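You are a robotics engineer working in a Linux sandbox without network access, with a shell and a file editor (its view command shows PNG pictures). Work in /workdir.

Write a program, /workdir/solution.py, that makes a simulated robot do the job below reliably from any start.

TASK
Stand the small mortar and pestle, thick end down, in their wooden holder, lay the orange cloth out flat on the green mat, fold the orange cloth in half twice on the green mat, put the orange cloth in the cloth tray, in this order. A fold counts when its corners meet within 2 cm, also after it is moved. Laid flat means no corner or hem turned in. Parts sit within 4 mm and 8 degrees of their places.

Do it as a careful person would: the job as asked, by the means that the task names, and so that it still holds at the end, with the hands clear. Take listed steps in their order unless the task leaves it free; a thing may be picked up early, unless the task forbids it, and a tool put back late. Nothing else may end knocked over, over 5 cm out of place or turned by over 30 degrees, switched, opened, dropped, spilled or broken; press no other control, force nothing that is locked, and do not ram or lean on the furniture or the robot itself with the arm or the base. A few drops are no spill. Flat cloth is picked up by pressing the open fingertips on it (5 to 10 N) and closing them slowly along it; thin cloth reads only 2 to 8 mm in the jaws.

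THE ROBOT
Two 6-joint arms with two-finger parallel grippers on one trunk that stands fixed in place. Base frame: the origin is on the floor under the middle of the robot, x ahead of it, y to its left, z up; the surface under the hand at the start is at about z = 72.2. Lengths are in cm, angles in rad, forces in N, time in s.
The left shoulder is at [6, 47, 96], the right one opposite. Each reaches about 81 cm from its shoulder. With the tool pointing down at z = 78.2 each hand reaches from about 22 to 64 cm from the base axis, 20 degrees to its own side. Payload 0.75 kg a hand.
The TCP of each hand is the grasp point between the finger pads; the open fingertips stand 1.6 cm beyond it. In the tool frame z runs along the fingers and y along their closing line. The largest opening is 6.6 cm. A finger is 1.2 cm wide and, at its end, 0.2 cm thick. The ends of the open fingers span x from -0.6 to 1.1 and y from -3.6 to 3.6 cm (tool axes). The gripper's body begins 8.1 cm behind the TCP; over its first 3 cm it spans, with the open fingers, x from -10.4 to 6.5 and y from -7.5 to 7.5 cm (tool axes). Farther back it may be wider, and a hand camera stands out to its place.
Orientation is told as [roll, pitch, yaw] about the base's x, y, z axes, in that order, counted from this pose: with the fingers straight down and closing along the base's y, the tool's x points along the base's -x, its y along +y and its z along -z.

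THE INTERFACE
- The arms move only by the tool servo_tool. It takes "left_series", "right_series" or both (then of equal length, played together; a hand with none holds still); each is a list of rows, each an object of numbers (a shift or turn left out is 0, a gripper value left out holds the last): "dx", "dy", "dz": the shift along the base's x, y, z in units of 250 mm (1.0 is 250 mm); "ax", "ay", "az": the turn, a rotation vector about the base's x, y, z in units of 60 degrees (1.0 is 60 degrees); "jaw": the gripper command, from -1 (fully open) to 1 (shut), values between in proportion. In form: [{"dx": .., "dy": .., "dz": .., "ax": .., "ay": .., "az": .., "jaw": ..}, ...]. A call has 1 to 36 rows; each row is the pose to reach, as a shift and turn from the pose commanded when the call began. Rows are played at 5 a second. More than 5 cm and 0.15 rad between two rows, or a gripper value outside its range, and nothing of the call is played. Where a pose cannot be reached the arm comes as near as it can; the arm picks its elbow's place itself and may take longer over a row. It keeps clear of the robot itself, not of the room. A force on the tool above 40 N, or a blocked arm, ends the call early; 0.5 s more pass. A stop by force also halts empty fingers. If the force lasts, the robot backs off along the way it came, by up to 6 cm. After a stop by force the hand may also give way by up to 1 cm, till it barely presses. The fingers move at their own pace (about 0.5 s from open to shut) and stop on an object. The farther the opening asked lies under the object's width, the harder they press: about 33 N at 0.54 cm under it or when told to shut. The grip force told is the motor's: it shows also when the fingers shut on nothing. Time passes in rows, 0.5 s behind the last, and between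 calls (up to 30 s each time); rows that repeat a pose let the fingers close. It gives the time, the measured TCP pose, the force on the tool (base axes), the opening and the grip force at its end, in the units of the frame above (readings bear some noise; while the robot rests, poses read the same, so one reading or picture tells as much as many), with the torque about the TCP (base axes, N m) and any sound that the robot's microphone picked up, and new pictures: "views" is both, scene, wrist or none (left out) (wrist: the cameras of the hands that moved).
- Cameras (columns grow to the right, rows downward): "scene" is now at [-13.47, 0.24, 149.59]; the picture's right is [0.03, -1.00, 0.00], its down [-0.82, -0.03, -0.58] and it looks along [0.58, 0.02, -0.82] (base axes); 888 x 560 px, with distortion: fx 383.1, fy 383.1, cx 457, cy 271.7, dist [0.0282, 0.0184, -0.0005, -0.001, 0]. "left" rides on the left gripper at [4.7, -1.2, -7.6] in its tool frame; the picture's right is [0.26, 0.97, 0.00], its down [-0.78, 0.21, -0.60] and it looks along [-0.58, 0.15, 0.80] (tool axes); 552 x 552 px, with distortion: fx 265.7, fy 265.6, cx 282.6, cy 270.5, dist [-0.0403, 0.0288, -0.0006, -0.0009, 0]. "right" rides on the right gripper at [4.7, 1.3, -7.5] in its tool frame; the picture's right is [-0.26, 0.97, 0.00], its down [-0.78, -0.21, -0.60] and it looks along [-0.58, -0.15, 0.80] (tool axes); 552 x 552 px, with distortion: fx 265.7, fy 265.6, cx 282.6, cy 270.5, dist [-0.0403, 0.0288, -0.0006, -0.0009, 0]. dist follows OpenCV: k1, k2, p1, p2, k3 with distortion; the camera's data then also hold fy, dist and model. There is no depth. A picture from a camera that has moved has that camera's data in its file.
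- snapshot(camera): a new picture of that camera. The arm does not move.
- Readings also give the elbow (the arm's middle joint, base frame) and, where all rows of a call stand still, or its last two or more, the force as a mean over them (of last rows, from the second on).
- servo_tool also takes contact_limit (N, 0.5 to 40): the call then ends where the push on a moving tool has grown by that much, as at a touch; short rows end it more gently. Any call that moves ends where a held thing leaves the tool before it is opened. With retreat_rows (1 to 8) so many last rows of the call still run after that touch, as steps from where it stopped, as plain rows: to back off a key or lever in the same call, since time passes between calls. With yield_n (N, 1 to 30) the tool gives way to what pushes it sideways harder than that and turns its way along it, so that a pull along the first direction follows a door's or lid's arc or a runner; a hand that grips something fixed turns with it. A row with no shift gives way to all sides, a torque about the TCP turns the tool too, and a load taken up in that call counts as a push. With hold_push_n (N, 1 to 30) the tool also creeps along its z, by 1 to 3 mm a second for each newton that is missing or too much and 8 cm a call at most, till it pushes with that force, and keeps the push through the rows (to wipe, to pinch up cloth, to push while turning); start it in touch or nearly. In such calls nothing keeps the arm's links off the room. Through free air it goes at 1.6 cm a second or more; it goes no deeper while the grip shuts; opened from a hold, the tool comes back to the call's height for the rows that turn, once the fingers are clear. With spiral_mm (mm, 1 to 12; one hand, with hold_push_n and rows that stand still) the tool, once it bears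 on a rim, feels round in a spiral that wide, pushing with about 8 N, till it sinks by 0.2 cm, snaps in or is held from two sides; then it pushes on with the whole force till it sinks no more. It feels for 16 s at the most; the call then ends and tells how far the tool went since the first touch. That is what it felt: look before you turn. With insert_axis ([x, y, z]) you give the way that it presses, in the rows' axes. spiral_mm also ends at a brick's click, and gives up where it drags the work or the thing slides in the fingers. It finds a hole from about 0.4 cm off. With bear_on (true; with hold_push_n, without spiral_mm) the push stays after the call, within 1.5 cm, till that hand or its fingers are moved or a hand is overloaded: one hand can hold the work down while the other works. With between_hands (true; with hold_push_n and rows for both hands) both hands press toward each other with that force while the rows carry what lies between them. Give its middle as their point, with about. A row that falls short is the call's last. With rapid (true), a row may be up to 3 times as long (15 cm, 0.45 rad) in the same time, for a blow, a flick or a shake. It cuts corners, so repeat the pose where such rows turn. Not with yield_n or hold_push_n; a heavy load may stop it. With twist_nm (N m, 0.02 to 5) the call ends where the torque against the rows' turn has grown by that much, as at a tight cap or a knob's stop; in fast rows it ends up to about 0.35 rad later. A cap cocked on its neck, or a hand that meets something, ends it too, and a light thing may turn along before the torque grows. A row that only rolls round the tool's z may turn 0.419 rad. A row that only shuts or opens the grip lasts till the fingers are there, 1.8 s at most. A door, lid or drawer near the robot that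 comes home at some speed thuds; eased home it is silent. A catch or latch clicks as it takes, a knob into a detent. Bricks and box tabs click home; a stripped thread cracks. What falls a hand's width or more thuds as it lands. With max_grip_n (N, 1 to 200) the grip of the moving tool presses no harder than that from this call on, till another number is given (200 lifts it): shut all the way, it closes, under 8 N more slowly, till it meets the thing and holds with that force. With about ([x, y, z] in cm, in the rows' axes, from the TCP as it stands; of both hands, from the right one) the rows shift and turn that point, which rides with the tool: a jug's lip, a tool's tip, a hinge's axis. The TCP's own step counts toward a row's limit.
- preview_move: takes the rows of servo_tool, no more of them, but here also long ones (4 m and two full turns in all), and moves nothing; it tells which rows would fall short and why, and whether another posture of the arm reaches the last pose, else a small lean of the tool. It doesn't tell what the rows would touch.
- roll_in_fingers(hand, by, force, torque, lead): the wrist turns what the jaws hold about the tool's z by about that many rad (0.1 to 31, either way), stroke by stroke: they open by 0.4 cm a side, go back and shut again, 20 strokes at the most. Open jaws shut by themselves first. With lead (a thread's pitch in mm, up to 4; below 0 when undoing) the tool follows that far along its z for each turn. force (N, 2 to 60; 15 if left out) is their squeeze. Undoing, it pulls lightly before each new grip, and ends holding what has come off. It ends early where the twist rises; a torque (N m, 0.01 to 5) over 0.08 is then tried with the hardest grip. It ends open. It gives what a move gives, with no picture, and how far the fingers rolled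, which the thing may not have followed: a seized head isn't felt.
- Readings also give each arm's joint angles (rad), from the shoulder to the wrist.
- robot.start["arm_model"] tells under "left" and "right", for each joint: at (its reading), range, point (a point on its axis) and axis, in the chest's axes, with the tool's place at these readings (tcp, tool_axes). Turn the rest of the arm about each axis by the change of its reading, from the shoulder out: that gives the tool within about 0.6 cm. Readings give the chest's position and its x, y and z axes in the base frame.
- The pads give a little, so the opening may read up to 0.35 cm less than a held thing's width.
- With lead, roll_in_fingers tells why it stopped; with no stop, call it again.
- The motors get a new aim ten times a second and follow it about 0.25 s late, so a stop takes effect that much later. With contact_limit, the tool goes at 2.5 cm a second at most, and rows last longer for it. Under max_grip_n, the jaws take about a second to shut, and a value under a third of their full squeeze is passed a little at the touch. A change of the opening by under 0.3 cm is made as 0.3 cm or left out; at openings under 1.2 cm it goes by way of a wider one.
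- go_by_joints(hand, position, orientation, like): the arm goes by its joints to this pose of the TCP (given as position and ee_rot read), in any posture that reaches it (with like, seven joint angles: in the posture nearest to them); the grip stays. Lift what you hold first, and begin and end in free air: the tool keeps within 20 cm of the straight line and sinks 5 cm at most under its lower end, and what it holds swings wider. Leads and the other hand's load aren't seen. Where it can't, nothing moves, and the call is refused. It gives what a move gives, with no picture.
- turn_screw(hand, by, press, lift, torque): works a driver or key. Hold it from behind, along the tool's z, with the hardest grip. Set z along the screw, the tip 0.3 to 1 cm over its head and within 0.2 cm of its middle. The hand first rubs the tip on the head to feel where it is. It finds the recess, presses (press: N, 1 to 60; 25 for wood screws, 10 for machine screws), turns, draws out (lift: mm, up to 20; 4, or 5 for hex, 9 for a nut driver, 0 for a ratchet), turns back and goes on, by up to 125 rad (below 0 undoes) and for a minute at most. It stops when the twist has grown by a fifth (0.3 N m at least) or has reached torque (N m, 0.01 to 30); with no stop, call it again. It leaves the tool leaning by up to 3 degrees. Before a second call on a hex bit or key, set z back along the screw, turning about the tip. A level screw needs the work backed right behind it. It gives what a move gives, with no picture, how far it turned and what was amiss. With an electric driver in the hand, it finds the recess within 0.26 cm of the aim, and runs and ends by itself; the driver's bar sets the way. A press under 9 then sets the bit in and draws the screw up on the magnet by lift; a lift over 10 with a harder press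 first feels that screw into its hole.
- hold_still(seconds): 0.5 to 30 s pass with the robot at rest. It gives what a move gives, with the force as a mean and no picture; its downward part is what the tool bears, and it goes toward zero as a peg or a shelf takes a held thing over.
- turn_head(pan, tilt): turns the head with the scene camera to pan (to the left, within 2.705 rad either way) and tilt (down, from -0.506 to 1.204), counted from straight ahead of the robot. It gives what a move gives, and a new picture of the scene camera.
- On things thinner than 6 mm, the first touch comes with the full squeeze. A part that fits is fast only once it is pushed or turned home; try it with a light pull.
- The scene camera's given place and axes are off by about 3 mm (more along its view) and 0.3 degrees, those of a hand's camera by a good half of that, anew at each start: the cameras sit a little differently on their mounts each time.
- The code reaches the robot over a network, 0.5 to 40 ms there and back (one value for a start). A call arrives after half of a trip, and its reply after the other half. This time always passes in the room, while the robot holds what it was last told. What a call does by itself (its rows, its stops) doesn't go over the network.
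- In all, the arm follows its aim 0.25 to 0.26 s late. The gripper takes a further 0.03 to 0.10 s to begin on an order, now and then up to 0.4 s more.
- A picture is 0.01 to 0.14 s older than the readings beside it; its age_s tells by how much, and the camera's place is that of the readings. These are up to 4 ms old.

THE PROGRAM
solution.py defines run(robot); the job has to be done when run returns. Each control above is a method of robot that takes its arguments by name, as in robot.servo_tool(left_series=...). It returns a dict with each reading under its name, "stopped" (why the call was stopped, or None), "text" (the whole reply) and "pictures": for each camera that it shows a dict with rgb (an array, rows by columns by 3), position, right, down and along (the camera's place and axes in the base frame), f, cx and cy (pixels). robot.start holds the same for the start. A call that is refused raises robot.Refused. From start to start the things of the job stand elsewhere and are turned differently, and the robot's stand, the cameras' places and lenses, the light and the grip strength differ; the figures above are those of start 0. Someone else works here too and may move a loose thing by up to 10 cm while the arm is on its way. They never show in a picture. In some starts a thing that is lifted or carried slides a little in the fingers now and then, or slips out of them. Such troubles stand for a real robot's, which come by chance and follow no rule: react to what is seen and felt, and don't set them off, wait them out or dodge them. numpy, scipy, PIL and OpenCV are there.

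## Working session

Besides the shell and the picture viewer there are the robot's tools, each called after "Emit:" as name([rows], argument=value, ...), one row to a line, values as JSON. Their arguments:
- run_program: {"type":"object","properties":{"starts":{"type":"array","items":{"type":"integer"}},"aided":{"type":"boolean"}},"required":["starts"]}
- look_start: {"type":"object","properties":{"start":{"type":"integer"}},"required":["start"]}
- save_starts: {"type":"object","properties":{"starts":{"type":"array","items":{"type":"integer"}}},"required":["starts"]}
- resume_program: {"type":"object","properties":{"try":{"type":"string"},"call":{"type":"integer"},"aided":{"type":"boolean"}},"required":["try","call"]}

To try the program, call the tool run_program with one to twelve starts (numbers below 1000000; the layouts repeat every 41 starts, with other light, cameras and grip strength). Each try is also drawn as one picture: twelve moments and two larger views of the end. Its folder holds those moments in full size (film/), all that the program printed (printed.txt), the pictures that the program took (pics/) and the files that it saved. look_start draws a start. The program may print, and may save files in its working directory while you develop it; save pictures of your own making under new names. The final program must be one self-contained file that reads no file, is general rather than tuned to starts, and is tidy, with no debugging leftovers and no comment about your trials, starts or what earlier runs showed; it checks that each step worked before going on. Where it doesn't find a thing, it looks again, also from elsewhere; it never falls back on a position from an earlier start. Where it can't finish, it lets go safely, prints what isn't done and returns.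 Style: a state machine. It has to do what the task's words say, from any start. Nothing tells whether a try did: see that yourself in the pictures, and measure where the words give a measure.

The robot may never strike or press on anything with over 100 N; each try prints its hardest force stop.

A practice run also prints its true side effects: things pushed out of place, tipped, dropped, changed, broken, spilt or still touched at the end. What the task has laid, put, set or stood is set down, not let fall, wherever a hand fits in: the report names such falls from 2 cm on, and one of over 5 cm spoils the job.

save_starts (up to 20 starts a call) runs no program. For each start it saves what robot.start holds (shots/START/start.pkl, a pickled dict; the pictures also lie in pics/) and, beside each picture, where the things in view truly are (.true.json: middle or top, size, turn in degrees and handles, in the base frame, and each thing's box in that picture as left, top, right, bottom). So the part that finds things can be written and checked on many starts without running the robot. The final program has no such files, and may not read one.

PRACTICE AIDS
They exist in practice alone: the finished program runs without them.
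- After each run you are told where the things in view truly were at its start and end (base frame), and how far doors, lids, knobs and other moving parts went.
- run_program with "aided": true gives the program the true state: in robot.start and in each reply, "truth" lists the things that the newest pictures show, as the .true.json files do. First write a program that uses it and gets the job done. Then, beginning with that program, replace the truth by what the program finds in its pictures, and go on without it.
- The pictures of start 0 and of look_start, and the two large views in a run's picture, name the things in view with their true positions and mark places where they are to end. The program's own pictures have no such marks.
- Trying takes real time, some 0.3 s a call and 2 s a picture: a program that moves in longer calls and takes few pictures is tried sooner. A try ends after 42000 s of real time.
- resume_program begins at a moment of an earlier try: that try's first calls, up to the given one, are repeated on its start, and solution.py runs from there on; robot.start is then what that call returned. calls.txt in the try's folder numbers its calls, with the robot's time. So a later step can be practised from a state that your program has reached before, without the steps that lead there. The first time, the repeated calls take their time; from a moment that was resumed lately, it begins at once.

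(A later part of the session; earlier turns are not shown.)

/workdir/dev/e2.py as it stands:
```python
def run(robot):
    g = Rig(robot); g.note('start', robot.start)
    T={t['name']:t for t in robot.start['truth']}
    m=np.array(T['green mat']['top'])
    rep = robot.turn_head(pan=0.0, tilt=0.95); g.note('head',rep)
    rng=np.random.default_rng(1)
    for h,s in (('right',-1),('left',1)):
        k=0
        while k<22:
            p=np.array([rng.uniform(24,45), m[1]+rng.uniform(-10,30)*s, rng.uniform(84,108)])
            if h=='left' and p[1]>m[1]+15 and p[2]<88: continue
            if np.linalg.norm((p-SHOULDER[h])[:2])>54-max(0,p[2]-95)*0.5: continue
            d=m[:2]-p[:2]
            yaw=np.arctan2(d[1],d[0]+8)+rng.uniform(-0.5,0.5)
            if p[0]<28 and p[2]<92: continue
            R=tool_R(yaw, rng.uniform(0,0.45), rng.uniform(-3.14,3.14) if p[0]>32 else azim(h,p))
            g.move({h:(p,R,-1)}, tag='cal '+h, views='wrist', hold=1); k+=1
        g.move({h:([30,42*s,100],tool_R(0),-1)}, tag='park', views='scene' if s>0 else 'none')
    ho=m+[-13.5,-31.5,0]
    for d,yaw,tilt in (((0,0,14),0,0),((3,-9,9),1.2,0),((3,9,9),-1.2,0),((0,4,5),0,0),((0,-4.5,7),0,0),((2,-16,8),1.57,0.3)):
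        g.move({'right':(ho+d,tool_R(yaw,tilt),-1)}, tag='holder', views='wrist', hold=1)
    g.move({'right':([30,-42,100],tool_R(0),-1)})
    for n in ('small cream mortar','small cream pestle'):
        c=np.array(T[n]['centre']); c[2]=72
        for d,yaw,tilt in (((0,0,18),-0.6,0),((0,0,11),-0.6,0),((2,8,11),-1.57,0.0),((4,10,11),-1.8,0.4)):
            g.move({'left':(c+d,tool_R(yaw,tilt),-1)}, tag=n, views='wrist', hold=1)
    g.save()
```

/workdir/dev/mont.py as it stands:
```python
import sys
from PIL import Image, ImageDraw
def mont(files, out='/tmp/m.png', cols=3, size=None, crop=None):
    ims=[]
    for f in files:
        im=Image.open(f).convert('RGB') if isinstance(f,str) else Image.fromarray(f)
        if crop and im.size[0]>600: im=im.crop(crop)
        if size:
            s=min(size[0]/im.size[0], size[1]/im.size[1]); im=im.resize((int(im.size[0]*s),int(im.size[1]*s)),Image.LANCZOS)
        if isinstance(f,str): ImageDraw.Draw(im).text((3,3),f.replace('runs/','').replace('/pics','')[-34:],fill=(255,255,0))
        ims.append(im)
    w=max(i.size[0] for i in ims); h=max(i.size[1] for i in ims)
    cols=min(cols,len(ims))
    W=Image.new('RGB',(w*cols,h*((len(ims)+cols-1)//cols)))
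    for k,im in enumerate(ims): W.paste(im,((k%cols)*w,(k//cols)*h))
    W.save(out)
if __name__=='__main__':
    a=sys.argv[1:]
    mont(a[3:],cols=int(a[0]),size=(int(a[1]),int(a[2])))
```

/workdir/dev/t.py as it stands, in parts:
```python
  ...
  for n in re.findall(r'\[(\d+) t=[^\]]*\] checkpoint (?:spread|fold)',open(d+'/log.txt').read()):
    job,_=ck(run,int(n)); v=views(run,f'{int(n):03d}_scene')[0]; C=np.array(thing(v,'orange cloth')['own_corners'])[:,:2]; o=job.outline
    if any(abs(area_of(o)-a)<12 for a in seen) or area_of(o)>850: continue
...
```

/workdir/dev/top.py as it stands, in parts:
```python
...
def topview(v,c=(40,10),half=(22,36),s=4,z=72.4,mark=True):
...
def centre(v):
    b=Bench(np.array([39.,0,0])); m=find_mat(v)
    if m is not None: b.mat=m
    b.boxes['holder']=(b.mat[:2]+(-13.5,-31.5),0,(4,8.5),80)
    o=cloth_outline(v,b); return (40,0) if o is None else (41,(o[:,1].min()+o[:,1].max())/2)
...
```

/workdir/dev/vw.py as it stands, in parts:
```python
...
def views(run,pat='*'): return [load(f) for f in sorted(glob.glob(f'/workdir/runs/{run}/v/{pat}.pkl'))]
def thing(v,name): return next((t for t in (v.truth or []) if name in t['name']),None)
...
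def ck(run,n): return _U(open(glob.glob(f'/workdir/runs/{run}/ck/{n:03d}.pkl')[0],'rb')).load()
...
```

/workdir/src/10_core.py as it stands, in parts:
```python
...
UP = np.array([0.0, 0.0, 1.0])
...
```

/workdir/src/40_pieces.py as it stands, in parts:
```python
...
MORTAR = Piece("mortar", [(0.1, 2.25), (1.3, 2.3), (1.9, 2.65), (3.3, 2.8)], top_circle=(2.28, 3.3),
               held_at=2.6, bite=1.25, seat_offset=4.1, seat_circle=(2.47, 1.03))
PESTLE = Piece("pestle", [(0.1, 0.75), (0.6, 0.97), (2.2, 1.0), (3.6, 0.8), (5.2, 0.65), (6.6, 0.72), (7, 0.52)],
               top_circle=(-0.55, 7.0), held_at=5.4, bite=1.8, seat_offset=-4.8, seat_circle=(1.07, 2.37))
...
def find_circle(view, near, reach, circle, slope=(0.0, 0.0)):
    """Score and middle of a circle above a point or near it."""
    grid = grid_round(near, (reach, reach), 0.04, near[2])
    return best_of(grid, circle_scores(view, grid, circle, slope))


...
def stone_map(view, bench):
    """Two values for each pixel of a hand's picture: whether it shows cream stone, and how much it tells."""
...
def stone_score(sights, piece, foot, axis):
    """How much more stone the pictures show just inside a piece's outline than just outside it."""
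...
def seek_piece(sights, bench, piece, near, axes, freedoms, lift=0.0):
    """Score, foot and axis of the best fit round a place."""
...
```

```bash
cd /workdir; cat dev/top.py; for s in 84 85; do dev/lg "083_start$s" 'LOOK|tucks_of|checkpoint (smooth|spread)' 250 | tail -n +10 | sed -E 's/ t=[0-9]+ r=[0-9]+//; s/, / /g' | cut -c1-210; done
```

```text
# top.py scale run.. : top-down scene views at every LOOK
from vw import *
import re
def topview(v,c=(40,10),half=(22,36),s=4,z=72.4,mark=True):
    xs=c[0]+half[0]-np.arange(int(2*half[0]*s))/s; ys=c[1]+half[1]-np.arange(int(2*half[1]*s))/s
    G=np.stack(np.meshgrid(xs,ys,[z],indexing='ij'),-1)[:,:,0]
    im=np.ascontiguousarray(sample(v.rgb,v.pixels(G),cv2.INTER_CUBIC))
    f=lambda p:pt(((ys[0]-p[1])*s,(xs[0]-p[0])*s))
    t=thing(v,'orange cloth')
    if t and mark:
        for i,p in enumerate(t['own_corners']): cv2.circle(im,f(p),3,[(255,0,0),(0,0,255),(0,0,0),(255,0,255)][i],-1 if s<7 else 1)
    return im,f
def centre(v):
    b=Bench(np.array([39.,0,0])); m=find_mat(v)
    if m is not None: b.mat=m
    b.boxes['holder']=(b.mat[:2]+(-13.5,-31.5),0,(4,8.5),80)
    o=cloth_outline(v,b); return (40,0) if o is None else (41,(o[:,1].min()+o[:,1].max())/2)
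if __name__=='__main__':
    s=float(sys.argv[1]); cols=int(sys.argv[2]); ims=[]
    for d in [d for a in sys.argv[3:] for d in sorted(glob.glob('/workdir/runs/'+a),key=lambda d:int(d.split('start')[-1]))]:
        ns=[int(m) for m in re.findall(r'\[(\d+) t=[^\]]*\] '+os.environ.get('TAG','LOOK'),open(d+'/log.txt').read())]
        for k,n in list(enumerate(ns))[int(os.environ.get('FROM',1)):]:
            fs=[f for f in sorted(glob.glob(d+'/v/*_scene.pkl')) if int(f.split('/')[-1].split('_')[0])<=n]
            v=load(fs[-1]); im,f=topview(v,centre(v),(21,23),s); cv2.putText(im,f"{d.split('start')[-1]}.{k}",(2,12),0,0.45,(255,255,0),1); ims.append(im)
    mont(ims,cols=cols)
[242] LOOK 973 [[31.33 30.98 31.35 31.48] [-1.87 0.01 -0.76 -0.57]] [[27.6 13.2 72.3] [29.2 -16.0 72.3] [58.2 -18.7 72.9] [57.2 11.4 73.3]] 0.97 73.4
[242] tucks_of <496> <lambda> -> [[[27.57 -18.15] [-0.7 -0.71] 1.87]] 
[242] checkpoint smooth
[242] tucks_of <496> <lambda> -> [[[27.57 -18.15] [-0.7 -0.71] 1.87]] 
[248] LOOK 991 [[31.64 31.34 31.38 31.64] [-1.46 0.22 -0.81 -0.33]] [[25.9 11.4 72.3] [26.7 -18.4 72.3] [56.0 -20.8 73.3] [55.5 9.5 73.5]] 0.98 73.5
[248] tucks_of <502> <lambda> -> [[[25.16 -20.08] [-0.72 -0.7] 1.5]] 
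[248] checkpoint spread
[248] tucks_of <502> <lambda> -> [[[25.16 -20.08] [-0.72 -0.7] 1.5]] 
[254] LOOK 983 [[31.11 31.05 31.68 31.49] [-1.38 0.4 -0.88 -0.39]] [[27.5 10.7 72.3] [29.3 -19.0 72.3] [58.9 -20.4 72.9] [57.3 9.7 73.4]] 0.99 73.4
[254] checkpoint spread
[254] tucks_of <501> <lambda> -> [[[27.93 -20.71] [-0.69 -0.72] 1.5] [[58.86 11.14] [0.7 0.71] 1.5]] 
[268] LOOK 1002 [[31.81 31.38 31.81 31.82] [-0.33 -0.64 -0.27 -0.91]] [[56.2 11.1 72.3] [56.9 -18.6 73.9] [26.9 -22.4 72.3] [25.1 9.0 72.3]] 0.99 73.9
[268] tucks_of <504> <lambda> -> [[[58.55 -19.84] [0.76 -0.65] 1.5]] 
[268] checkpoint smooth
[274] LOOK 992 [[31.64 31.05 31.5 31.87] [-0.47 -0.55 -0.19 -0.83]] [[58.0 10.6 72.1] [57.3 -19.0 73.9] [27.3 -21.6 72.3] [27.3 9.9 72.3]] 0.99 73.9
[274] tucks_of <504> <lambda> -> [[[58.79 -20.27] [0.73 -0.69] 1.5]] 
[281] LOOK 989 [[31.87 30.76 31.43 31.9] [-0.6 -0.6 -0.11 -0.8]] [[58.0 10.6 72.1] [57.7 -18.7 73.9] [27.5 -21.7 72.3] [27.3 9.9 72.3]] 0.99 73.9
[281] tucks_of <505> <lambda> -> [[[59.08 -19.97] [0.74 -0.68] 1.5]] 
[281] checkpoint spread
[281] tucks_of <505> <lambda> -> [[[59.08 -19.97] [0.74 -0.68] 1.5]] 
[287] LOOK 909 [[30.52 25.94 32.35 32.5] [-2.63 -0.29 -1.0 -0.57]] [[60.6 -15.2 72.1] [30.7 -19.5 74.0] [27.5 10.4 72.3] [59.0 8.8 72.1]] 0.9 74.4
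[287] checkpoint spread
[287] tucks_of <481> <lambda> -> [[[43.71 -20.59] [0.18 -0.98] 1.98] [[50.73 -20.8] [0.18 -0.98] 3.46] [[57.75 -21.01] [0.18 -0.98] 4.93]] 
[293] LOOK 851 [[31.01 22.65 31.18 33.24] [-1.51 -0.28 -0.38 -3.09]] [[29.9 -22.9 72.5] [29.2 7.2 74.0] [59.1 4.9 72.1] [60.2 -15.8 72.1]] 0.84 74.9
[293] checkpoint spread
[293] tucks_of <462> <lambda> -> [[[57.71 14.01] [0.13 0.99] 8.02] [[50.44 12.59] [0.13 0.99] 5.64] [[43.16 11.17] [0.13 0.99] 3.26] [[35.89 9.75] [0.13 0.99] 0.87]] 
[307] LOOK 997 [[31.7 31.39 31.49 31.95] [-1.53 -0.07 -0.51 -0.41]] [[56.5 -20.0 73.0] [57.9 10.1 72.1] [26.7 12.8 72.9] [26.0 -18.4 73.6]] 0.99 73.6
[307] tucks_of <504> <lambda> -> [[[24.94 -18.94] [-0.74 -0.67] 1.53]] 
[307] checkpoint smooth
[313] LOOK 993 [[31.47 31.46 31.44 31.85] [-1.56 -0.01 -0.62 -0.35]] [[58.2 -20.1 72.7] [58.7 10.2 72.1] [27.5 12.0 72.9] [27.9 -19.2 73.6]] 0.99 73.6
[313] tucks_of <504> <lambda> -> [[[26.71 -19.68] [-0.72 -0.7] 1.56]] 
[319] LOOK 989 [[31.21 31.49 31.51 31.75] [-1.26 -0.05 -0.61 -0.51]] [[58.2 -20.1 72.7] [58.7 10.2 72.1] [27.5 12.0 72.9] [27.6 -19.3 73.6]] 0.99 73.6
[319] tucks_of <503> <lambda> -> [[[26.98 -19.57] [-0.72 -0.7] 1.5]] 
[319] checkpoint spread
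[217] LOOK 745 [[28.35 25.91 29.43 25.25] [-0.39 0.08 -1.4 -0.94]] [[27.5 15.5 72.5] [27.0 -8.4 72.3] [53.4 -13.4 75.4] [54.3 12.8 72.3]] 0.75 75.4
[217] checkpoint spread
[232] LOOK 925 [[30.41 27.85 31.46 31.83] [-1.07 1.04 -0.02 -0.55]] [[27.8 16.4 72.3] [58.7 13.8 73.5] [58.1 -13.9 72.3] [27.4 -14.5 72.3]] 0.94 73.9
[232] tucks_of <498> <lambda> -> [[[43.3 -15.98] [0.06 -1.0] 1.36] [[50.19 -16.48] [0.06 -1.0] 2.25] [[57.07 -16.98] [0.06 -1.0] 3.15]] 
[232] checkpoint smooth
[232] tucks_of <498> <lambda> -> [[[43.3 -15.98] [0.06 -1.0] 1.36] [[50.19 -16.48] [0.06 -1.0] 2.25] [[57.07 -16.98] [0.06 -1.0] 3.15]] 
[256] LOOK 935 [[29.93 29.04 31.81 31.52] [-1.03 0.58 0.0 -0.52]] [[30.0 14.6 72.3] [60.4 9.4 73.6] [57.1 -18.5 72.3] [26.7 -15.6 72.3]] 0.95 73.8
[256] tucks_of <497> <lambda> -> [[[42.67 -18.94] [-0.08 -1.0] 0.92] [[49.34 -20.04] [-0.08 -1.0] 1.48] [[56.0 -21.14] [-0.08 -1.0] 2.04]] 
[256] checkpoint spread
[256] tucks_of <497> <lambda> -> [[[42.67 -18.94] [-0.08 -1.0] 0.92] [[49.34 -20.04] [-0.08 -1.0] 1.48] [[56.0 -21.14] [-0.08 -1.0] 2.04]] 
[262] LOOK 843 [[27.39 27.18 31.71 30.84] [-0.53 -0.35 -0.82 -1.3]] [[58.1 15.6 72.1] [57.1 -9.8 73.8] [29.6 -15.1 72.3] [27.1 15.3 72.5]] 0.85 74.9
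[262] checkpoint spread
[262] tucks_of <484> <lambda> -> [[[26.44 -0.19] [-1.0 -0.09] 1.65] [[26.1 -7.19] [-1.0 -0.09] 2.62] [[25.75 -14.19] [-1.0 -0.09] 3.59]] 
[276] LOOK 886 [[28.42 30.72 28.0 31.73] [-0.8 -0.06 0.27 -0.36]] [[30.1 16.1 72.3] [31.1 -15.2 72.3] [58.8 -15.2 73.2] [56.8 14.5 74.3]] 0.9 74.4
[276] tucks_of <489> <lambda> -> [[[62.69 -13.63] [1.0 0.04] 2.8] [[62.51 -6.72] [1.0 0.04] 2.9] [[62.32 0.19] [1.0 0.04] 2.99] [[62.14 7.1] [1.0 0.04] 3.09] [[61.96 14.01] [1.0 0.04] 3.18]] 
[276] checkpoint smooth
[282] LOOK 885 [[28.51 30.85 27.95 31.64] [-0.99 -0.21 0.11 -0.26]] [[26.6 16.7 72.3] [27.6 -14.2 72.3] [55.2 -14.5 73.7] [53.1 15.2 74.4]] 0.9 74.6
[282] tucks_of <489> <lambda> -> [[[59.24 -13.0] [1.0 0.04] 2.72] [[59.08 -6.06] [1.0 0.04] 2.84] [[58.91 0.88] [1.0 0.04] 2.97] [[58.75 7.82] [1.0 0.04] 3.09] [[58.58 14.76] [1.0 0.04] 3.22]] 
[309] LOOK 959 [[32.2 29.08 31.11 31.85] [-1.11 -0.42 0.22 -0.48]] [[26.7 16.7 72.3] [28.2 -14.3 72.3] [58.9 -12.9 73.2] [57.4 15.9 73.1]] 0.95 73.6
[309] tucks_of <498> <lambda> -> [[[51.94 -15.14] [0.06 -1.0] 1.36] [[59.2 -15.36] [0.06 -1.0] 1.98]] 
[309] checkpoint smooth
[309] tucks_of <498> <lambda> -> [[[51.94 -15.14] [0.06 -1.0] 1.36] [[59.2 -15.36] [0.06 -1.0] 1.98]] 
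[321] LOOK 953 [[31.71 28.92 31.31 31.95] [-1.03 -0.36 0.25 -0.66]] [[26.5 16.5 72.3] [29.1 -14.6 72.3] [59.4 -12.7 73.0] [57.4 16.0 73.1]] 0.95 73.6
[321] tucks_of <497> <lambda> -> [[[52.43 -15.03] [0.07 -1.0] 1.45] [[59.59 -15.2] [0.07 -1.0] 2.13]] 
[321] checkpoint spread
[321] tucks_of <497> <lambda> -> [[[52.43 -15.03] [0.07 -1.0] 1.45] [[59.59 -15.2] [0.07 -1.0] 2.13]] 
[327] LOOK 759 [[27.64 23.4 29.32 30.96] [-1.79 -0.22 -0.17 -0.85]] [[58.2 16.8 72.9] [27.3 14.2 72.3] [29.0 -14.5 73.4] [58.0 -4.8 73.1]] 0.77 75.4
[327] checkpoint spread
[342] LOOK 947 [[29.77 29.82 31.55 31.57] [-0.16 0.16 -0.62 -0.71]] [[26.3 17.7 72.3] [55.9 14.7 73.7] [57.8 -13.9 72.3] [27.3 -13.8 72.3]] 0.96 73.9
[342] tucks_of <498> <lambda> -> [[[57.79 -13.83] [0.7 -0.71] 1.5] [[58.21 15.98] [0.73 0.68] 1.5]] 
[342] checkpoint smooth
[342] tucks_of <498> <lambda> -> [[[57.79 -13.83] [0.7 -0.71] 1.5] [[58.21 15.98] [0.73 0.68] 1.5]] 
[354] LOOK 942 [[29.71 29.37 31.66 31.71] [-0.27 -0.05 -0.1 -0.66]] [[26.5 17.8 72.3] [57.1 15.4 74.0] [58.1 -13.3 72.1] [27.3 -13.8 72.3]] 0.95 74.0
[354] tucks_of <498> <lambda> -> [[[49.54 -14.8] [0.01 -1.0] 1.18] [[56.23 -15.28] [0.01 -1.0] 1.71]] 
[354] checkpoint spread
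```

```bash
cd /workdir/dev; cat > t4.py <<'E'
from top import *
ims=[]
for a in sys.argv[2:]:
    r,ns=a.split(':')
    for n in ns.split(','):
        v=views(r,f'{int(n):03d}_scene')[0]; im,f=topview(v,centre(v),(20,20),float(sys.argv[1])); cv2.putText(im,v.name[4:],(2,12),0,0.45,(255,255,0),1); ims.append(im)
mont(ims,cols=6)
E
python3 t4.py 7.5 083_start84:242,248,268,281,307,319 083_start85:232,256,276,309,342,354
```

```text
(no output)
```

View /tmp/m.png

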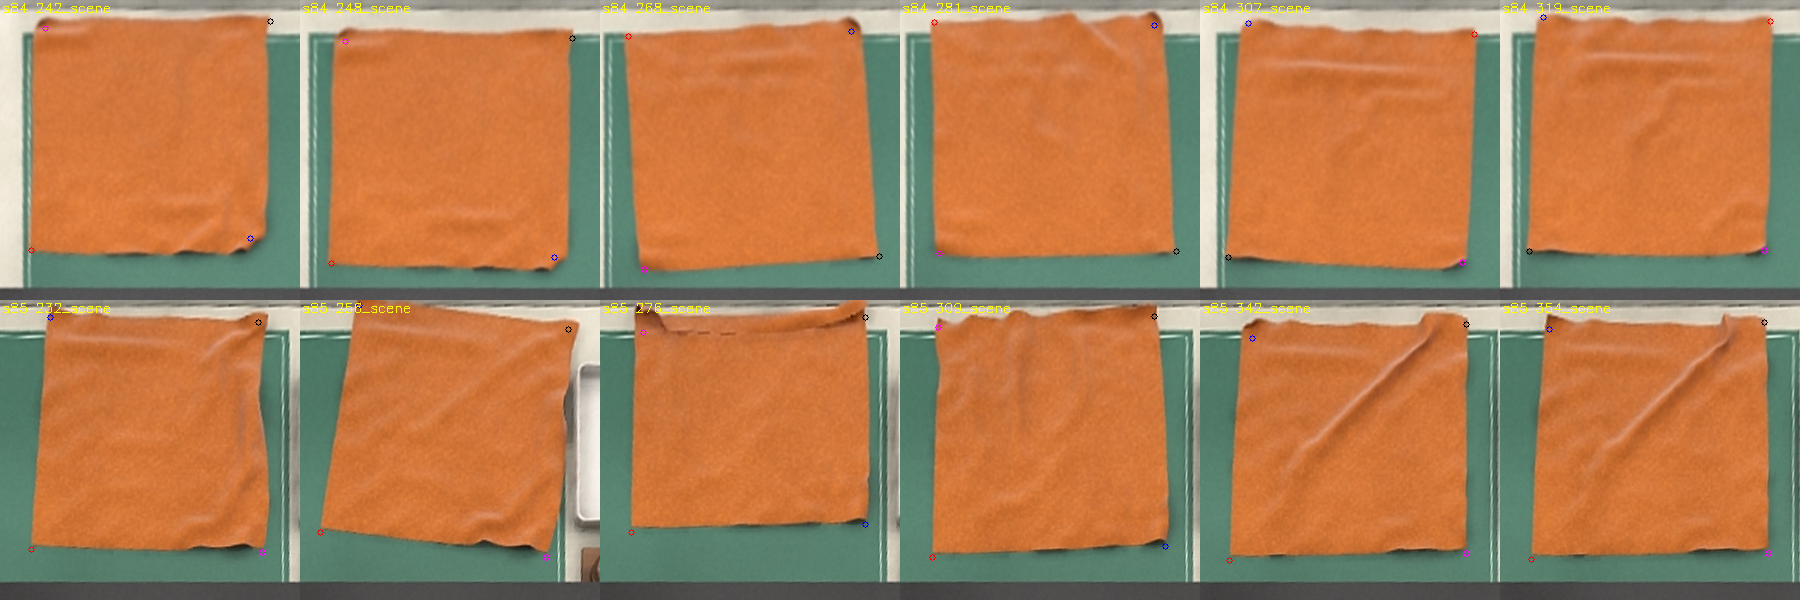

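```bash
cd /workdir; dev/lg '083_start84' 'iron|work_f|slide' 250 | sed -E 's/ t=[0-9]+ r=[0-9]+//; s/, / /g' | cut -c1-150; sed -n 1,34p <(grep -A200 'def stone_map' src/40_pieces.py) | tail -22; sed -n '/^def spot_pieces/,$p' src/40_pieces.py; dev/lg '083_start86' . 200 | head -20; ls runs/083_start86/v | sed -n 12,40p | tr '\n' ' '
```

```text
== 083_start84
[177] work_fingers 0.0 5.0 -> None ['l' 0.0 1 [-1.0 -1.2 0.5]] [2.6]
[183] work_fingers 0.0 5.0 -> None ['l' 0.82 1 [-2.6 -0.5 0.7]] [2.95]
[197] work_fingers 0.0 5.0 -> None ['l' 0.28 None 'r' 0.22 3 [-2.6 -1.5 -0.6]] [2.6 2.6]
[213] work_fingers 0.0 5.0 -> None ['l' 0.66 1 [1.9 -3.1 0.8] 'r' 0.19 2 [0.3 -0.1 -1.4]] [2.6 2.6]
[227] work_fingers 0.0 5.0 -> None ['l' 0.0 3 [0.9 -0.2 0.1] 'r' 0.18 2 [1.0 0.4 0.3]] [2.6 2.6]
[234] work_fingers 0.0 5.0 -> None ['l' 0.23 3 [1.0 -0.2 -0.0]] [2.95]
[245] work_fingers 6.6 3.0 -> None ['r' 6.53 1 [-0.7 4.2 0.1]] []
[246] iron [31.79 -13.89] [-0.7 -0.71] 1 -> None 
[253] slide <502> [41.36 -4.57] [44.09 -4.73] 0.02 -> None 
[260] work_fingers 0.0 5.0 -> None ['l' 0.3 0 [2.0 -0.0 -1.5] 'r' 0.23 1 [1.6 0.2 0.0]] [2.6 2.6]
[273] slide <504> [41.63 -5.19] [43.11 -4.73] -0.06 -> None 
[278] work_fingers 6.6 3.0 -> None ['r' 6.6 1 [0.4 0.9 -1.4]] []
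[279] iron [54.43 -16.15] [0.73 -0.69] 1 -> None 
[286] slide <505> [42.92 -5.07] [43.8 -5.18] -1.61 -> None 
[292] slide <481> [43.39 -3.73] [42.85 -7.46] -1.75 -> None 
[299] work_fingers 0.0 5.0 -> None ['l' 0.31 1 [-0.4 0.2 -1.9] 'r' 0.55 0 [1.2 -0.0 -1.1]] [2.6 2.6]
[312] slide <504> [41.57 -3.73] [43.05 -4.73] 0.05 -> None 
[316] work_fingers 6.6 3.0 -> None ['r' 6.6 3 [0.5 1.8 -1.4]] []
[317] iron [31.02 -15.5] [-0.72 -0.7] 1 -> None 
    cream = tint / np.interp(green, (100, 160, 250), (0.1, 0.07, 0.025))
    stone = np.where(on_mat, np.interp(tint, (-0.22, -0.05), (0, 1)), np.interp(cream, (0.3, 0.7), (0, 1)))
    stone *= np.interp(tint, (0.15, 0.21), (1, 0))
    telling = np.interp(np.maximum(red, green), (40, 60), (0, 1)) * clear_of_fingers(view)
    stone = cv2.morphologyEx((stone * telling).astype(np.float32), cv2.MORPH_OPEN, disk(2))
    return np.dstack([stone, telling]).astype(np.float32)


def silhouette(view, points):
    return cv2.convexHull(np.clip(view.pixels(points), -2000, 2000).astype(np.float32))[:, 0]


def stone_score(sights, piece, foot, axis):
    """How much more stone the pictures show just inside a piece's outline than just outside it."""
    points, sums = foot + piece.surface(axis), 0
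    for view, stone in sights:
        outline = resampled(silhouette(view, points), count=48)
        out = left_of(unit(np.roll(outline, 1, 0) - np.roll(outline, -1, 0))) * view.focal[0] / norm(foot - view.place)
        offsets = np.array([-0.6, -0.35, -0.15, 0.15, 0.35, 0.6])
        sums = sums + sample(stone, outline + offsets[:, None, None] * out).reshape(2, -1, 2).mean(1)
    inside, outside = sums[:, 0] / np.maximum(sums[:, 1], 0.5 + 0.2 * len(sights))
    return inside - outside
def spot_pieces(views, bench, near):
    """Foot and axis of each piece that hand pictures show round a place: standing, lying, or leaning on something."""
    sights, found = [(view, stone_map(view, bench)) for view in views], {}
    for piece, fallen in ((MORTAR, [UP]), (PESTLE, LYING)):
        best = seek_piece(sights, bench, piece, near, [UP], 2)
        for freedoms, lift in ((3, 0.0), (5, 1.0)):
            if best[0] < 0.7:
                other = seek_piece(sights, bench, piece, near, fallen, freedoms, lift)
                best = other if other[0] > max(best[0] + 0.15, 0.5) and other[1][2] > TABLE_Z else best
        score, foot, axis = best
        if score > 0.42:
            found[piece] = foot, axis
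            for view, stone in sights:
                cv2.fillConvexPoly(stone, silhouette(view, foot + piece.surface(axis, 1.1)).astype(np.int32), 0)
    return found


def seated_at(views, bench, piece):
    """Where pictures from two sides show the piece level and as deep as its seat lets it go; None if they don't."""
    def fits(slope):
        return zip(*(find_circle(view, bench.seat(piece), 1.4, piece.top_circle, slope) for view in views))

    scores, middles = fits((0.0, 0.0))
    tilted = piece is MORTAR and any(sum(next(fits(0.25 * way))) > sum(scores) for way in CIRCLE[::15])
    if tilted or min(scores) < 0.65 or norm(middles[0] - middles[1]) > 0.3:
        return None
    return np.mean(middles, 0)


== 083_start86
[0 t=0 r=0] checkpoint set_up
[27 t=32 r=35] checkpoint survey
[31 t=36 r=45] LOOK 206 [[11.37, 23.42, 12.48, 15.63], [-0.24, -1.7, -1.4, -0.55]] [[46.4, 27.0, 72.1], [39.9, 20.6, 72.2], [38.6, 25.5, 78.8], [38.2, 43.9, 72.1]], 0.18, 78.9
[31 t=36 r=45] PAIRS [2, 1, -1.3, 4.9, 6.6] 8.3
[31 t=36 r=45] checkpoint find_piece
[96 t=117 r=148] TROUBLE the mortar is not in sight
[98 t=118 r=150] checkpoint survey
[102 t=121 r=156] LOOK 205 [[11.37, 23.53, 12.58, 15.55], [-0.24, -1.69, -1.49, -0.51]] [[46.4, 27.0, 72.1], [39.9, 20.6, 72.2], [38.6, 25.5, 78.8], [38.2, 43.9, 72.1]], 0.18, 78.9
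[102 t=121 r=156] PAIRS [2, 1, -1.3, 4.9, 6.6] 8.3
[102 t=121 r=156] checkpoint find_piece
[159 t=192 r=242] TROUBLE the mortar is not in sight
[161 t=193 r=244] checkpoint survey
[165 t=195 r=250] LOOK 206 [[11.38, 23.44, 12.42, 15.6], [-0.24, -1.7, -1.38, -0.5]] [[46.4, 27.0, 72.1], [39.9, 20.6, 72.2], [38.6, 25.5, 78.8], [38.2, 43.9, 72.1]], 0.18, 78.9
[165 t=195 r=250] PAIRS [2, 1, -1.3, 4.9, 6.6] 8.3
[165 t=195 r=250] checkpoint find_piece
[222 t=267 r=340] TROUBLE the mortar is not in sight
[224 t=269 r=342] checkpoint survey
[228 t=271 r=349] LOOK 206 [[11.43, 23.48, 12.49, 15.59], [-0.24, -1.73, -1.42, -0.51]] [[46.4, 27.0, 72.1], [39.9, 20.6, 72.2], [38.6, 25.5, 78.8], [38.2, 43.9, 72.1]], 0.18, 78.9
[228 t=271 r=349] PAIRS [2, 1, -1.3, 4.9, 6.6] 8.3
026_left.pkl 027_right.pkl 029_scene.pkl 030_scene.pkl 031_scene.pkl 033_left.pkl 035_left.pkl 037_left.pkl 039_left.pkl 041_left.pkl 043_left.pkl 045_left.pkl 047_left.pkl 049_left.pkl 051_left.pkl 053_left.pkl 055_left.pkl 057_left.pkl 059_left.pkl 061_left.pkl 063_left.pkl 065_left.pkl 067_left.pkl 069_left.pkl 071_left.pkl 074_right.pkl 076_right.pkl 078_right.pkl 080_right.pkl 
```

```bash
cd /workdir; cat src/45_stand.py; sed -n 1,60p src/40_pieces.py; sed -n '/^def stone_map/,/^def spot_pieces/p' src/40_pieces.py | tail -n +22
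```

```text
# ---------------------------------------------------------------- handling the stone pieces

LOOKOUT_Z = 87.0
RELAY = np.array([28.0, 0.0, MAT_Z])
CANTS = sorted(0.15 * np.arange(-15, 16), key=abs)


def lookout(hand, place, aside=0.0):
    return pose(place[:2] + (1.5, aside), LOOKOUT_Z, -0.26 * SIDE[hand])


def views_round(rig, place):
    """Pictures of a place from either side of it."""
    hand = "left" if place[1] > 4 else "right"
    withdraw(rig, [OTHER[hand]])
    views = []
    for aside in np.copysign(6, rig.arms[hand].goal[1] - place[1]) * np.array([1, -1]):
        now = rig.arms[hand].goal
        travel(rig, {hand: [raised(now, max(0, LOOKOUT_Z - 3 - now[2])), lookout(hand, place, aside)]},
               openings={hand: FULL_OPENING})
        views.append(rig.look(hand))
    return views


def best_hold(rig, bench, hand, piece, foot, axis, cant):
    """The pose with the most room in which the fingers hold a piece at an angle to its axis, or None."""
    usual = -0.26 * SIDE[hand]
    tilt = np.arccos(axis[2])
    if tilt < 0.15:
        ways = [(usual + turn_by, cant) for turn_by in np.linspace(-1.8, 1.8, 19)]
    else:
        ways = [(usual + wrap(bearing(-way * axis) - usual), cant + way * tilt) for way in (1, -1)]
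    middle = foot + piece.held_at * axis

    def crowding(way):
        fingers = middle[:2] + np.outer((1, -1), left_of(heading(way[0]))) * piece.opening / 2
        gap = min(bench.gap(name, fingers).min() for name in ("cloth", "mortar", "pestle") if name != piece.name)
        return abs(way[0] - usual) - min(gap, 3.0)

    for yaw, pitch in sorted(ways, key=crowding):
        hold = backed_off(pose(middle, middle[2], yaw, pitch * heading(yaw)), -np.interp(abs(cant), (0, 0.7), (piece.bite, 0.5)))
        if (abs(pitch) < 1.2 and bench.has_room(hold, piece.opening, ("cloth", "holder", "tray", piece.name))
                and all(rig.arms[hand].can_take(raised(hold, by)) for by in (0, 6))):
            return hold
    return None


def plan_transfer(rig, bench, hand, piece, source, target):
    """The hand's poses for picking a piece up and for putting it down, or None."""
    for cant in CANTS:
        ends = [best_hold(rig, bench, hand, piece, *place, cant) for place in (source, target)]
        if all(end is not None for end in ends) \
                and rig.allows(hand, [end + pose(-0.5 * AHEAD, by) for end in ends for by in (6, -0.8, 6)]):
            return ends
    return None


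def pick_up(rig, bench, hand, piece, place, hold):
    """Grips a piece; returns how far the hand is off its planned hold, in the tool's axes."""
    arm = rig.arms[hand]
    over = backed_off(hold, 4.5)
    travel(rig, {hand: [raised(over, max(0, LOOKOUT_Z - 3 - over[2])), over]}, openings={hand: FULL_OPENING})
    rig.settle([hand])
    view = rig.look(hand)
    score, foot, _ = fit_piece([(view, stone_map(view, bench))], piece, *place, 2)
    if score < 0.3 or norm(foot - place[0]) > 0.6:
        raise Trouble(f"the {piece.name} is not where it was")
    rig.grip({hand: piece.opening})
    if rig.move({hand: hold}, speed=5):
        raise Trouble(f"the fingers did not get round the {piece.name}")
    rig.settle([hand])
    off = (arm.measured() - hold)[:3] @ tool_axes(hold) * (1, 0, 1)
    rig.grip({hand: piece.width - 1.0}, steps=6)
    rig.grip({hand: 0.0})
    if abs(arm.width - piece.width) > 0.8:
        raise Trouble(f"the {piece.name} is not in the fingers")
    return off


def convey(rig, bench, hand, piece, end, hanging):
    """Carries a piece that hangs so far under the fingertips to above a pose, as low as things allow."""
    arm = rig.arms[hand]
    for _ in range(3):
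        path = np.linspace(arm.goal, end, int(norm((end - arm.goal)[:2]) / 2.5) + 2)
        path[:, 2] = bench.skyline(path, 6.5) + hanging + 2.2
        stopped = rig.move(reachable(rig, {hand: path}), speed=14)
        if arm.width < piece.width - 0.9:
            raise Trouble(f"the {piece.name} slipped out of the fingers")
        if not stopped:
            return
    raise Trouble(stopped)


def set_down(rig, hand, hold, rim):
    """Lowers a held piece past a rim of that height till it stands; returns how far the hand stayed above the pose."""
    arm = rig.arms[hand]
    rig.move({hand: raised(hold, rim + 2.1)}, speed=6)
    rig.settle([hand], 0.2 if rim else 0.6)
    rig.move({hand: raised(hold, rim + 1.5)}, touching=True)
    unloaded = max(arm.force[2], 0.0)
    for height in np.arange(rim + 1.15, -0.8, -0.35):
        if rig.move({hand: raised(hold, height)}, touching=True) or arm.force[2] > unloaded + (9 if rim else 4):
            break
    return arm.measured()[2] - hold[2]


def let_go(rig, hand, opening):
    rig.grip({hand: min(rig.arms[hand].width + 0.4, opening)})
    rig.grip({hand: opening}, steps=3)
    travel(rig, {hand: backed_off(rig.arms[hand].goal, 4.5)}, speed=6)


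# ---------------------------------------------------------------- seeing the holder, the tray and the stone pieces

CIRCLE = heading(np.linspace(0, 2 * np.pi, 120, endpoint=False))
TABLE_HALF = np.array([21.0, 52.0])
HOLDER_HALF = np.array([8.5, 4.0])
HOLDER_FLOOR = 72.8
HOLDER_TOP = 75.4
TRAY_HALF = np.array([10.05, 10.3])
TRAY_FLOOR = 72.4
TRAY_RIM = 74.5


class Piece:
    """A turned stone piece: its radii by height, the circle on its top, where it is held, and its seat in the holder."""

    def __init__(self, name, profile, top_circle, held_at, bite, seat_offset, seat_circle):
        self.name, self.top_circle, self.held_at, self.bite = name, top_circle, held_at, bite
        self.seat_offset, self.seat_circle = seat_offset, seat_circle
        self.heights, self.radii = np.array(profile).T
        self.height, self.radius = self.heights.max(), self.radii.max()
        self.width = 2 * np.interp(held_at, self.heights, self.radii)
        self.opening = min(self.width + 2.6, FULL_OPENING)

    def box(self, foot, axis):
        reach = axis[:2] * self.height / 2
        return foot[:2] + reach, bearing(axis), (norm(reach) + self.radius, self.radius), (foot + self.surface(axis))[:, 2].max()

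    def surface(self, axis, share=1.0, around=24):
        """Points on the piece with its foot at the origin."""
        side = unit(np.cross(axis, UP + (0.01, 0, 0)))
        ring = CIRCLE[::len(CIRCLE) // around] @ [side, np.cross(axis, side)]
        return (self.heights[:, None, None] * axis + share * self.radii[:, None, None] * ring).reshape(-1, 3)


# A circle is a radius and a height; it is darker inside than outside, or brighter if the radius is below zero.
MORTAR = Piece("mortar", [(0.1, 2.25), (1.3, 2.3), (1.9, 2.65), (3.3, 2.8)], top_circle=(2.28, 3.3),
               held_at=2.6, bite=1.25, seat_offset=4.1, seat_circle=(2.47, 1.03))
PESTLE = Piece("pestle", [(0.1, 0.75), (0.6, 0.97), (2.2, 1.0), (3.6, 0.8), (5.2, 0.65), (6.6, 0.72), (7, 0.52)],
               top_circle=(-0.55, 7.0), held_at=5.4, bite=1.8, seat_offset=-4.8, seat_circle=(1.07, 2.37))
PIECES = (MORTAR, PESTLE)
LYING = list(np.column_stack([CIRCLE[::10], np.zeros(12)]))


def outline_scores(view, grid, outline, feature, weights):
    """How well an outline fits a feature of the picture's brightness, with its middle at each point of a level grid."""
    step = grid[0, 1, 0] - grid[0, 0, 0]
    margin = int(np.abs(outline).max() / step) + 2
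    wider = np.pad(grid, ((margin, margin), (margin, margin), (0, 0)), "reflect", reflect_type="odd")
    plan = feature(cv2.GaussianBlur(sample(np.log(sum(channels(view, 0.6))), view.pixels(wider)), (0, 0), 0.8))
    kernel = np.zeros((2 * margin + 1,) * 2 + plan.shape[2:], np.float32)
    columns, rows = np.round(outline / step).astype(int).T + margin
    np.add.at(kernel, (rows, columns), weights / len(outline))
    return cv2.matchTemplate(plan, kernel, cv2.TM_CCORR)


def slopes(level):
    slope = np.stack(np.gradient(level)[::-1], -1)
    return slope / np.hypot(norm(slope), 0.025)[..., None]


    return cv2.convexHull(np.clip(view.pixels(points), -2000, 2000).astype(np.float32))[:, 0]


def stone_score(sights, piece, foot, axis):
    """How much more stone the pictures show just inside a piece's outline than just outside it."""
    points, sums = foot + piece.surface(axis), 0
    for view, stone in sights:
        outline = resampled(silhouette(view, points), count=48)
        out = left_of(unit(np.roll(outline, 1, 0) - np.roll(outline, -1, 0))) * view.focal[0] / norm(foot - view.place)
        offsets = np.array([-0.6, -0.35, -0.15, 0.15, 0.35, 0.6])
        sums = sums + sample(stone, outline + offsets[:, None, None] * out).reshape(2, -1, 2).mean(1)
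    inside, outside = sums[:, 0] / np.maximum(sums[:, 1], 0.5 + 0.2 * len(sights))
    return inside - outside


def fit_piece(sights, piece, foot, axis, freedoms):
    """Score, foot and axis of the piece, moved till it fits the pictures best.

    The freedoms count off: shifts along x and y, a turn on the level, a shift in height, and a tilt.
    """
    def placed(values):
        x, y, swing, z, tilt = np.pad(values, (0, 5 - len(values)))
        across = np.r_[left_of(heading(bearing(axis))), 0]
        new_axis = unit(axis + (swing * across + tilt * np.cross(across, axis)) / 3)
        return foot + (x, y, z) + (axis - new_axis) * piece.height / 2, new_axis

    simplex = np.vstack([np.zeros(freedoms), 0.2 * freedoms * np.eye(freedoms)])
    fit = minimize(lambda values: -stone_score(sights, piece, *placed(values)), simplex[0], method="Nelder-Mead",
                   options={"initial_simplex": simplex, "xatol": 0.02, "fatol": 0.002, "maxfev": 45 * freedoms})
    return -fit.fun, *placed(fit.x)


def seek_piece(sights, bench, piece, near, axes, freedoms, lift=0.0):
    """Score, foot and axis of the best fit round a place."""
    grid, guesses = grid_round(near, (13, 18), 0.5, 0.0), []
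    grid[..., 2] = bench.floor(grid) + lift
    for axis in axes:
        feet = grid + (1 - abs(axis[2])) * piece.radius * UP
        points = feet[:, :, None] + piece.surface(axis, 0.7, 4)
        sums = sum(sample(stone, view.pixels(points)).mean(2) for view, stone in sights)
        scores = cv2.GaussianBlur(sums[..., 0] / (sums[..., 1] + 0.2 * len(sights)), (0, 0), 0.6)
        peaks = (scores >= cv2.dilate(scores, disk(3))) & (scores > 0.25) & (grid[..., 0] > DECK_X)
        guesses += [(score, foot, axis) for score, foot in zip(scores[peaks], feet[peaks])]
    guesses.sort(key=lambda guess: -guess[0])
    fits = [fit_piece(sights, piece, foot, axis, freedoms) for _, foot, axis in guesses[:4 + len(axes) // 2]]
    return max(fits, key=lambda fit: fit[0], default=(0.0, None, None))


def spot_pieces(views, bench, near):
```

```bash
cd /workdir/dev; sed -n '/^def stone_map/,/^def silh/p' ../src/40_pieces.py | sed -n 9,13p; cat > t5.py <<'E'
from vw import *
job,_=ck('083_start86',31); b=job.bench
vs=views('083_start86','03[3-9]_left')+views('083_start86','04[135]_left')
ims=[v.rgb for v in vs[:6]]+[np.repeat((stone_map(v,b)[...,:1]*255).astype(np.uint8),3,2) for v in vs[:6]]
mont(ims,cols=6,size=(330,330))
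for i in (0,2,4):
    s=[(v,stone_map(v,b)) for v in vs[i:i+2]]
    near=(vs[i].tool[0][:2]+vs[i+1].tool[0][:2])/2-(1.5,0)
    t=thing(vs[i],'cream mortar'); print(near,t and t['middle'],seek_piece(s,b,MORTAR,near,[UP],2), stone_score(s,MORTAR,np.array([26.1,21.5,72.0]),UP))
E
python3 t5.py
```

```text
        tint -= np.median(sample(tint, bare))
    rows, columns = np.mgrid[2:len(red):4, 2:red.shape[1]:4]
    on_mat = bench.covers("mat", view.on_plane(np.stack([columns, rows], -1), MAT_Z), -1.2).reshape(rows.shape)
    on_mat = cv2.resize(on_mat.astype(np.uint8), red.shape[::-1]) > 0
    cream = tint / np.interp(green, (100, 160, 250), (0.1, 0.07, 0.025))Traceback (most recent call last):
  File "/workdir/dev/t5.py", line 9, in <module>
    t=thing(vs[i],'cream mortar'); print(near,t and t['middle'],seek_piece(s,b,MORTAR,near,[UP],2), stone_score(s,MORTAR,np.array([26.1,21.5,72.0]),UP))
                                                    ~^^^^^^^^^^
KeyError: 'middle'
```

View /tmp/m.png

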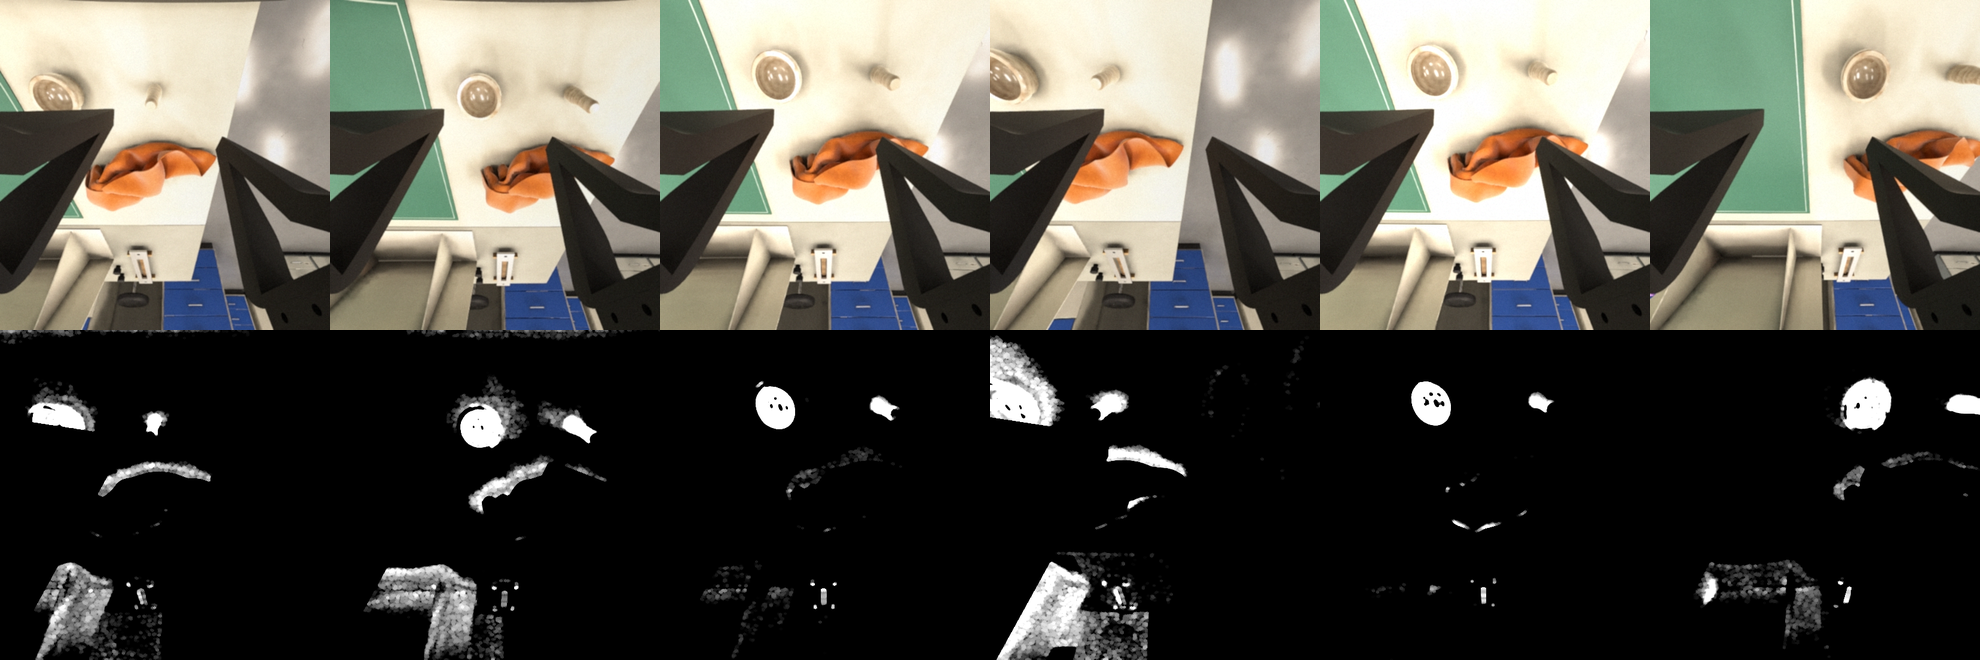

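```bash
cd /workdir/dev; sed -n '/^def slopes/,/^def find_tray/p' ../src/40_pieces.py; ls *.py | tr '\n' ' '; cat > t5.py <<'E'
from vw import *
job,_=ck('083_start86',31); b=job.bench
vs=views('083_start86','0[3-6]?_left')
for i in range(0,12,2):
    s=[(v,stone_map(v,b)) for v in vs[i:i+2]]
    near=(vs[i].tool[0][:2]+vs[i+1].tool[0][:2])/2-(1.5,0)
    r=seek_piece(s,b,MORTAR,near,[UP],2); p=seek_piece(s,b,PESTLE,near,[UP],2)
    print(vs[i].name,near,round(r[0],2),r[1],round(p[0],2),p[1],[find_circle(v,np.array([26.1,21.5,72.0]),2,MORTAR.top_circle) for v in vs[i:i+2]])
E
python3 t5.py
```

```text
def slopes(level):
    slope = np.stack(np.gradient(level)[::-1], -1)
    return slope / np.hypot(norm(slope), 0.025)[..., None]


def dark_bands(level):
    return np.tanh(cv2.morphologyEx(level, cv2.MORPH_BLACKHAT, disk(6)) / 0.15)


def circle_scores(view, grid, circle, slope=(0.0, 0.0)):
    radius, height = circle
    sight = grid.mean((0, 1)) + height * UP - view.place
    outline = CIRCLE - np.outer(CIRCLE @ slope, sight[:2] / sight[2] + np.divide(slope, 2))
    return outline_scores(view, grid + height * UP, radius * outline, slopes, CIRCLE)


def best_of(grid, scores):
    best = np.unravel_index(scores.argmax(), scores.shape)
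    return scores[best], grid[best][:2]


def find_circle(view, near, reach, circle, slope=(0.0, 0.0)):
    """Score and middle of a circle above a point or near it."""
    grid = grid_round(near, (reach, reach), 0.04, near[2])
    return best_of(grid, circle_scores(view, grid, circle, slope))


def find_holder(view, bench):
    """Middle and yaw of the holder, from its empty socket and from its ring or the mortar in it."""
    grid = grid_round(bench.mat[:2] - (0, 28), (22, 26), 0.125, HOLDER_FLOOR)
    red, green, _ = channels(view, 2.0)
    sockets, rings = (circle_scores(view, grid, circle) * (sample(red / green, view.pixels(grid + circle[1] * UP)) > 1.12)
                      for circle in (PESTLE.seat_circle, MORTAR.seat_circle))
    rings = np.maximum(rings, circle_scores(view, grid, MORTAR.top_circle) * (MORTAR in bench.seated))
    socket_score, socket = best_of(grid, sockets)
    spaced = np.abs(norm(grid[..., :2] - socket) - MORTAR.seat_offset + PESTLE.seat_offset) < 0.4
    ring_score, ring = best_of(grid, rings * spaced)
    if min(socket_score, ring_score) < 0.35:
        return None
    return socket - PESTLE.seat_offset * unit(ring - socket), bearing(ring - socket)


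def find_tray(view, bench):
a1.py a2.py a3.py a4.py a5.py a6.py e1.py e10.py e11.py e12.py e13.py e14.py e15.py e16.py e17.py e18.py e19.py e2.py e20.py e21.py e22.py e23.py e24.py e25.py e26.py e27.py e28.py e29.py e3.py e30.py e31.py e32.py e4.py e5.py e6.py e7.py e8.py e9.py flat.py geo.py harness.py lib0.py mont.py ocol.py old_60_v3.py old_80_v3.py put.py side.py sol.py sub.py t.py t1.py t2.py t3.py t4.py t5.py tips.py top.py vw.py xcal.py xcloth.py xfilm.py xjob.py xpiece.py xrub.py xscoop.py xstroke.py xtrial.py z.py z2.py z3.py zside.py 083_s86 033_left [23.79 29.82] 0.5 [26.03 21.76 72.  ] 0.52 [25.89 33.85 72.  ] [(np.float32(0.5910472), array([26.22, 21.38])), (np.float32(0.9235358), array([26.3 , 21.42]))]
083_s86 037_left [26.11 33.76] 0.27 [25.79 21.78 72.  ] 0.48 [25.98 33.91 72.  ] [(np.float32(0.9454547), array([26.26, 21.38])), (np.float32(0.5374328), array([26.3, 21.3]))]
083_s86 041_left [26.3  21.83] 0.4 [25.95 21.51 72.  ] 0.51 [25.99 33.8  72.  ] [(np.float32(0.92336476), array([26.22, 21.34])), (np.float32(0.9144708), array([26.3, 21.5]))]
083_s86 045_left [23.82 29.59] 0.38 [26.1  21.86 72.  ] 0.45 [25.93 33.85 72.  ] [(np.float32(0.92243165), array([26.26, 21.42])), (np.float32(0.6367586), array([26.22, 21.34]))]
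083_s86 049_left [35.55 29.89] 0.1 [33.49 36.57 72.  ] 0.38 [34.62 42.19 72.  ] [(np.float32(0.14102133), array([27.14, 23.02])), (np.float32(0.14507304), array([27.1 , 22.38]))]
083_s86 053_left [46.81 29.62] 0.17 [48.08 28.07 72.  ] 0.31 [41.59 19.86 72.  ] [(np.float32(0.0), array([24.1, 19.5])), (np.float32(0.0), array([24.1, 19.5]))]
```

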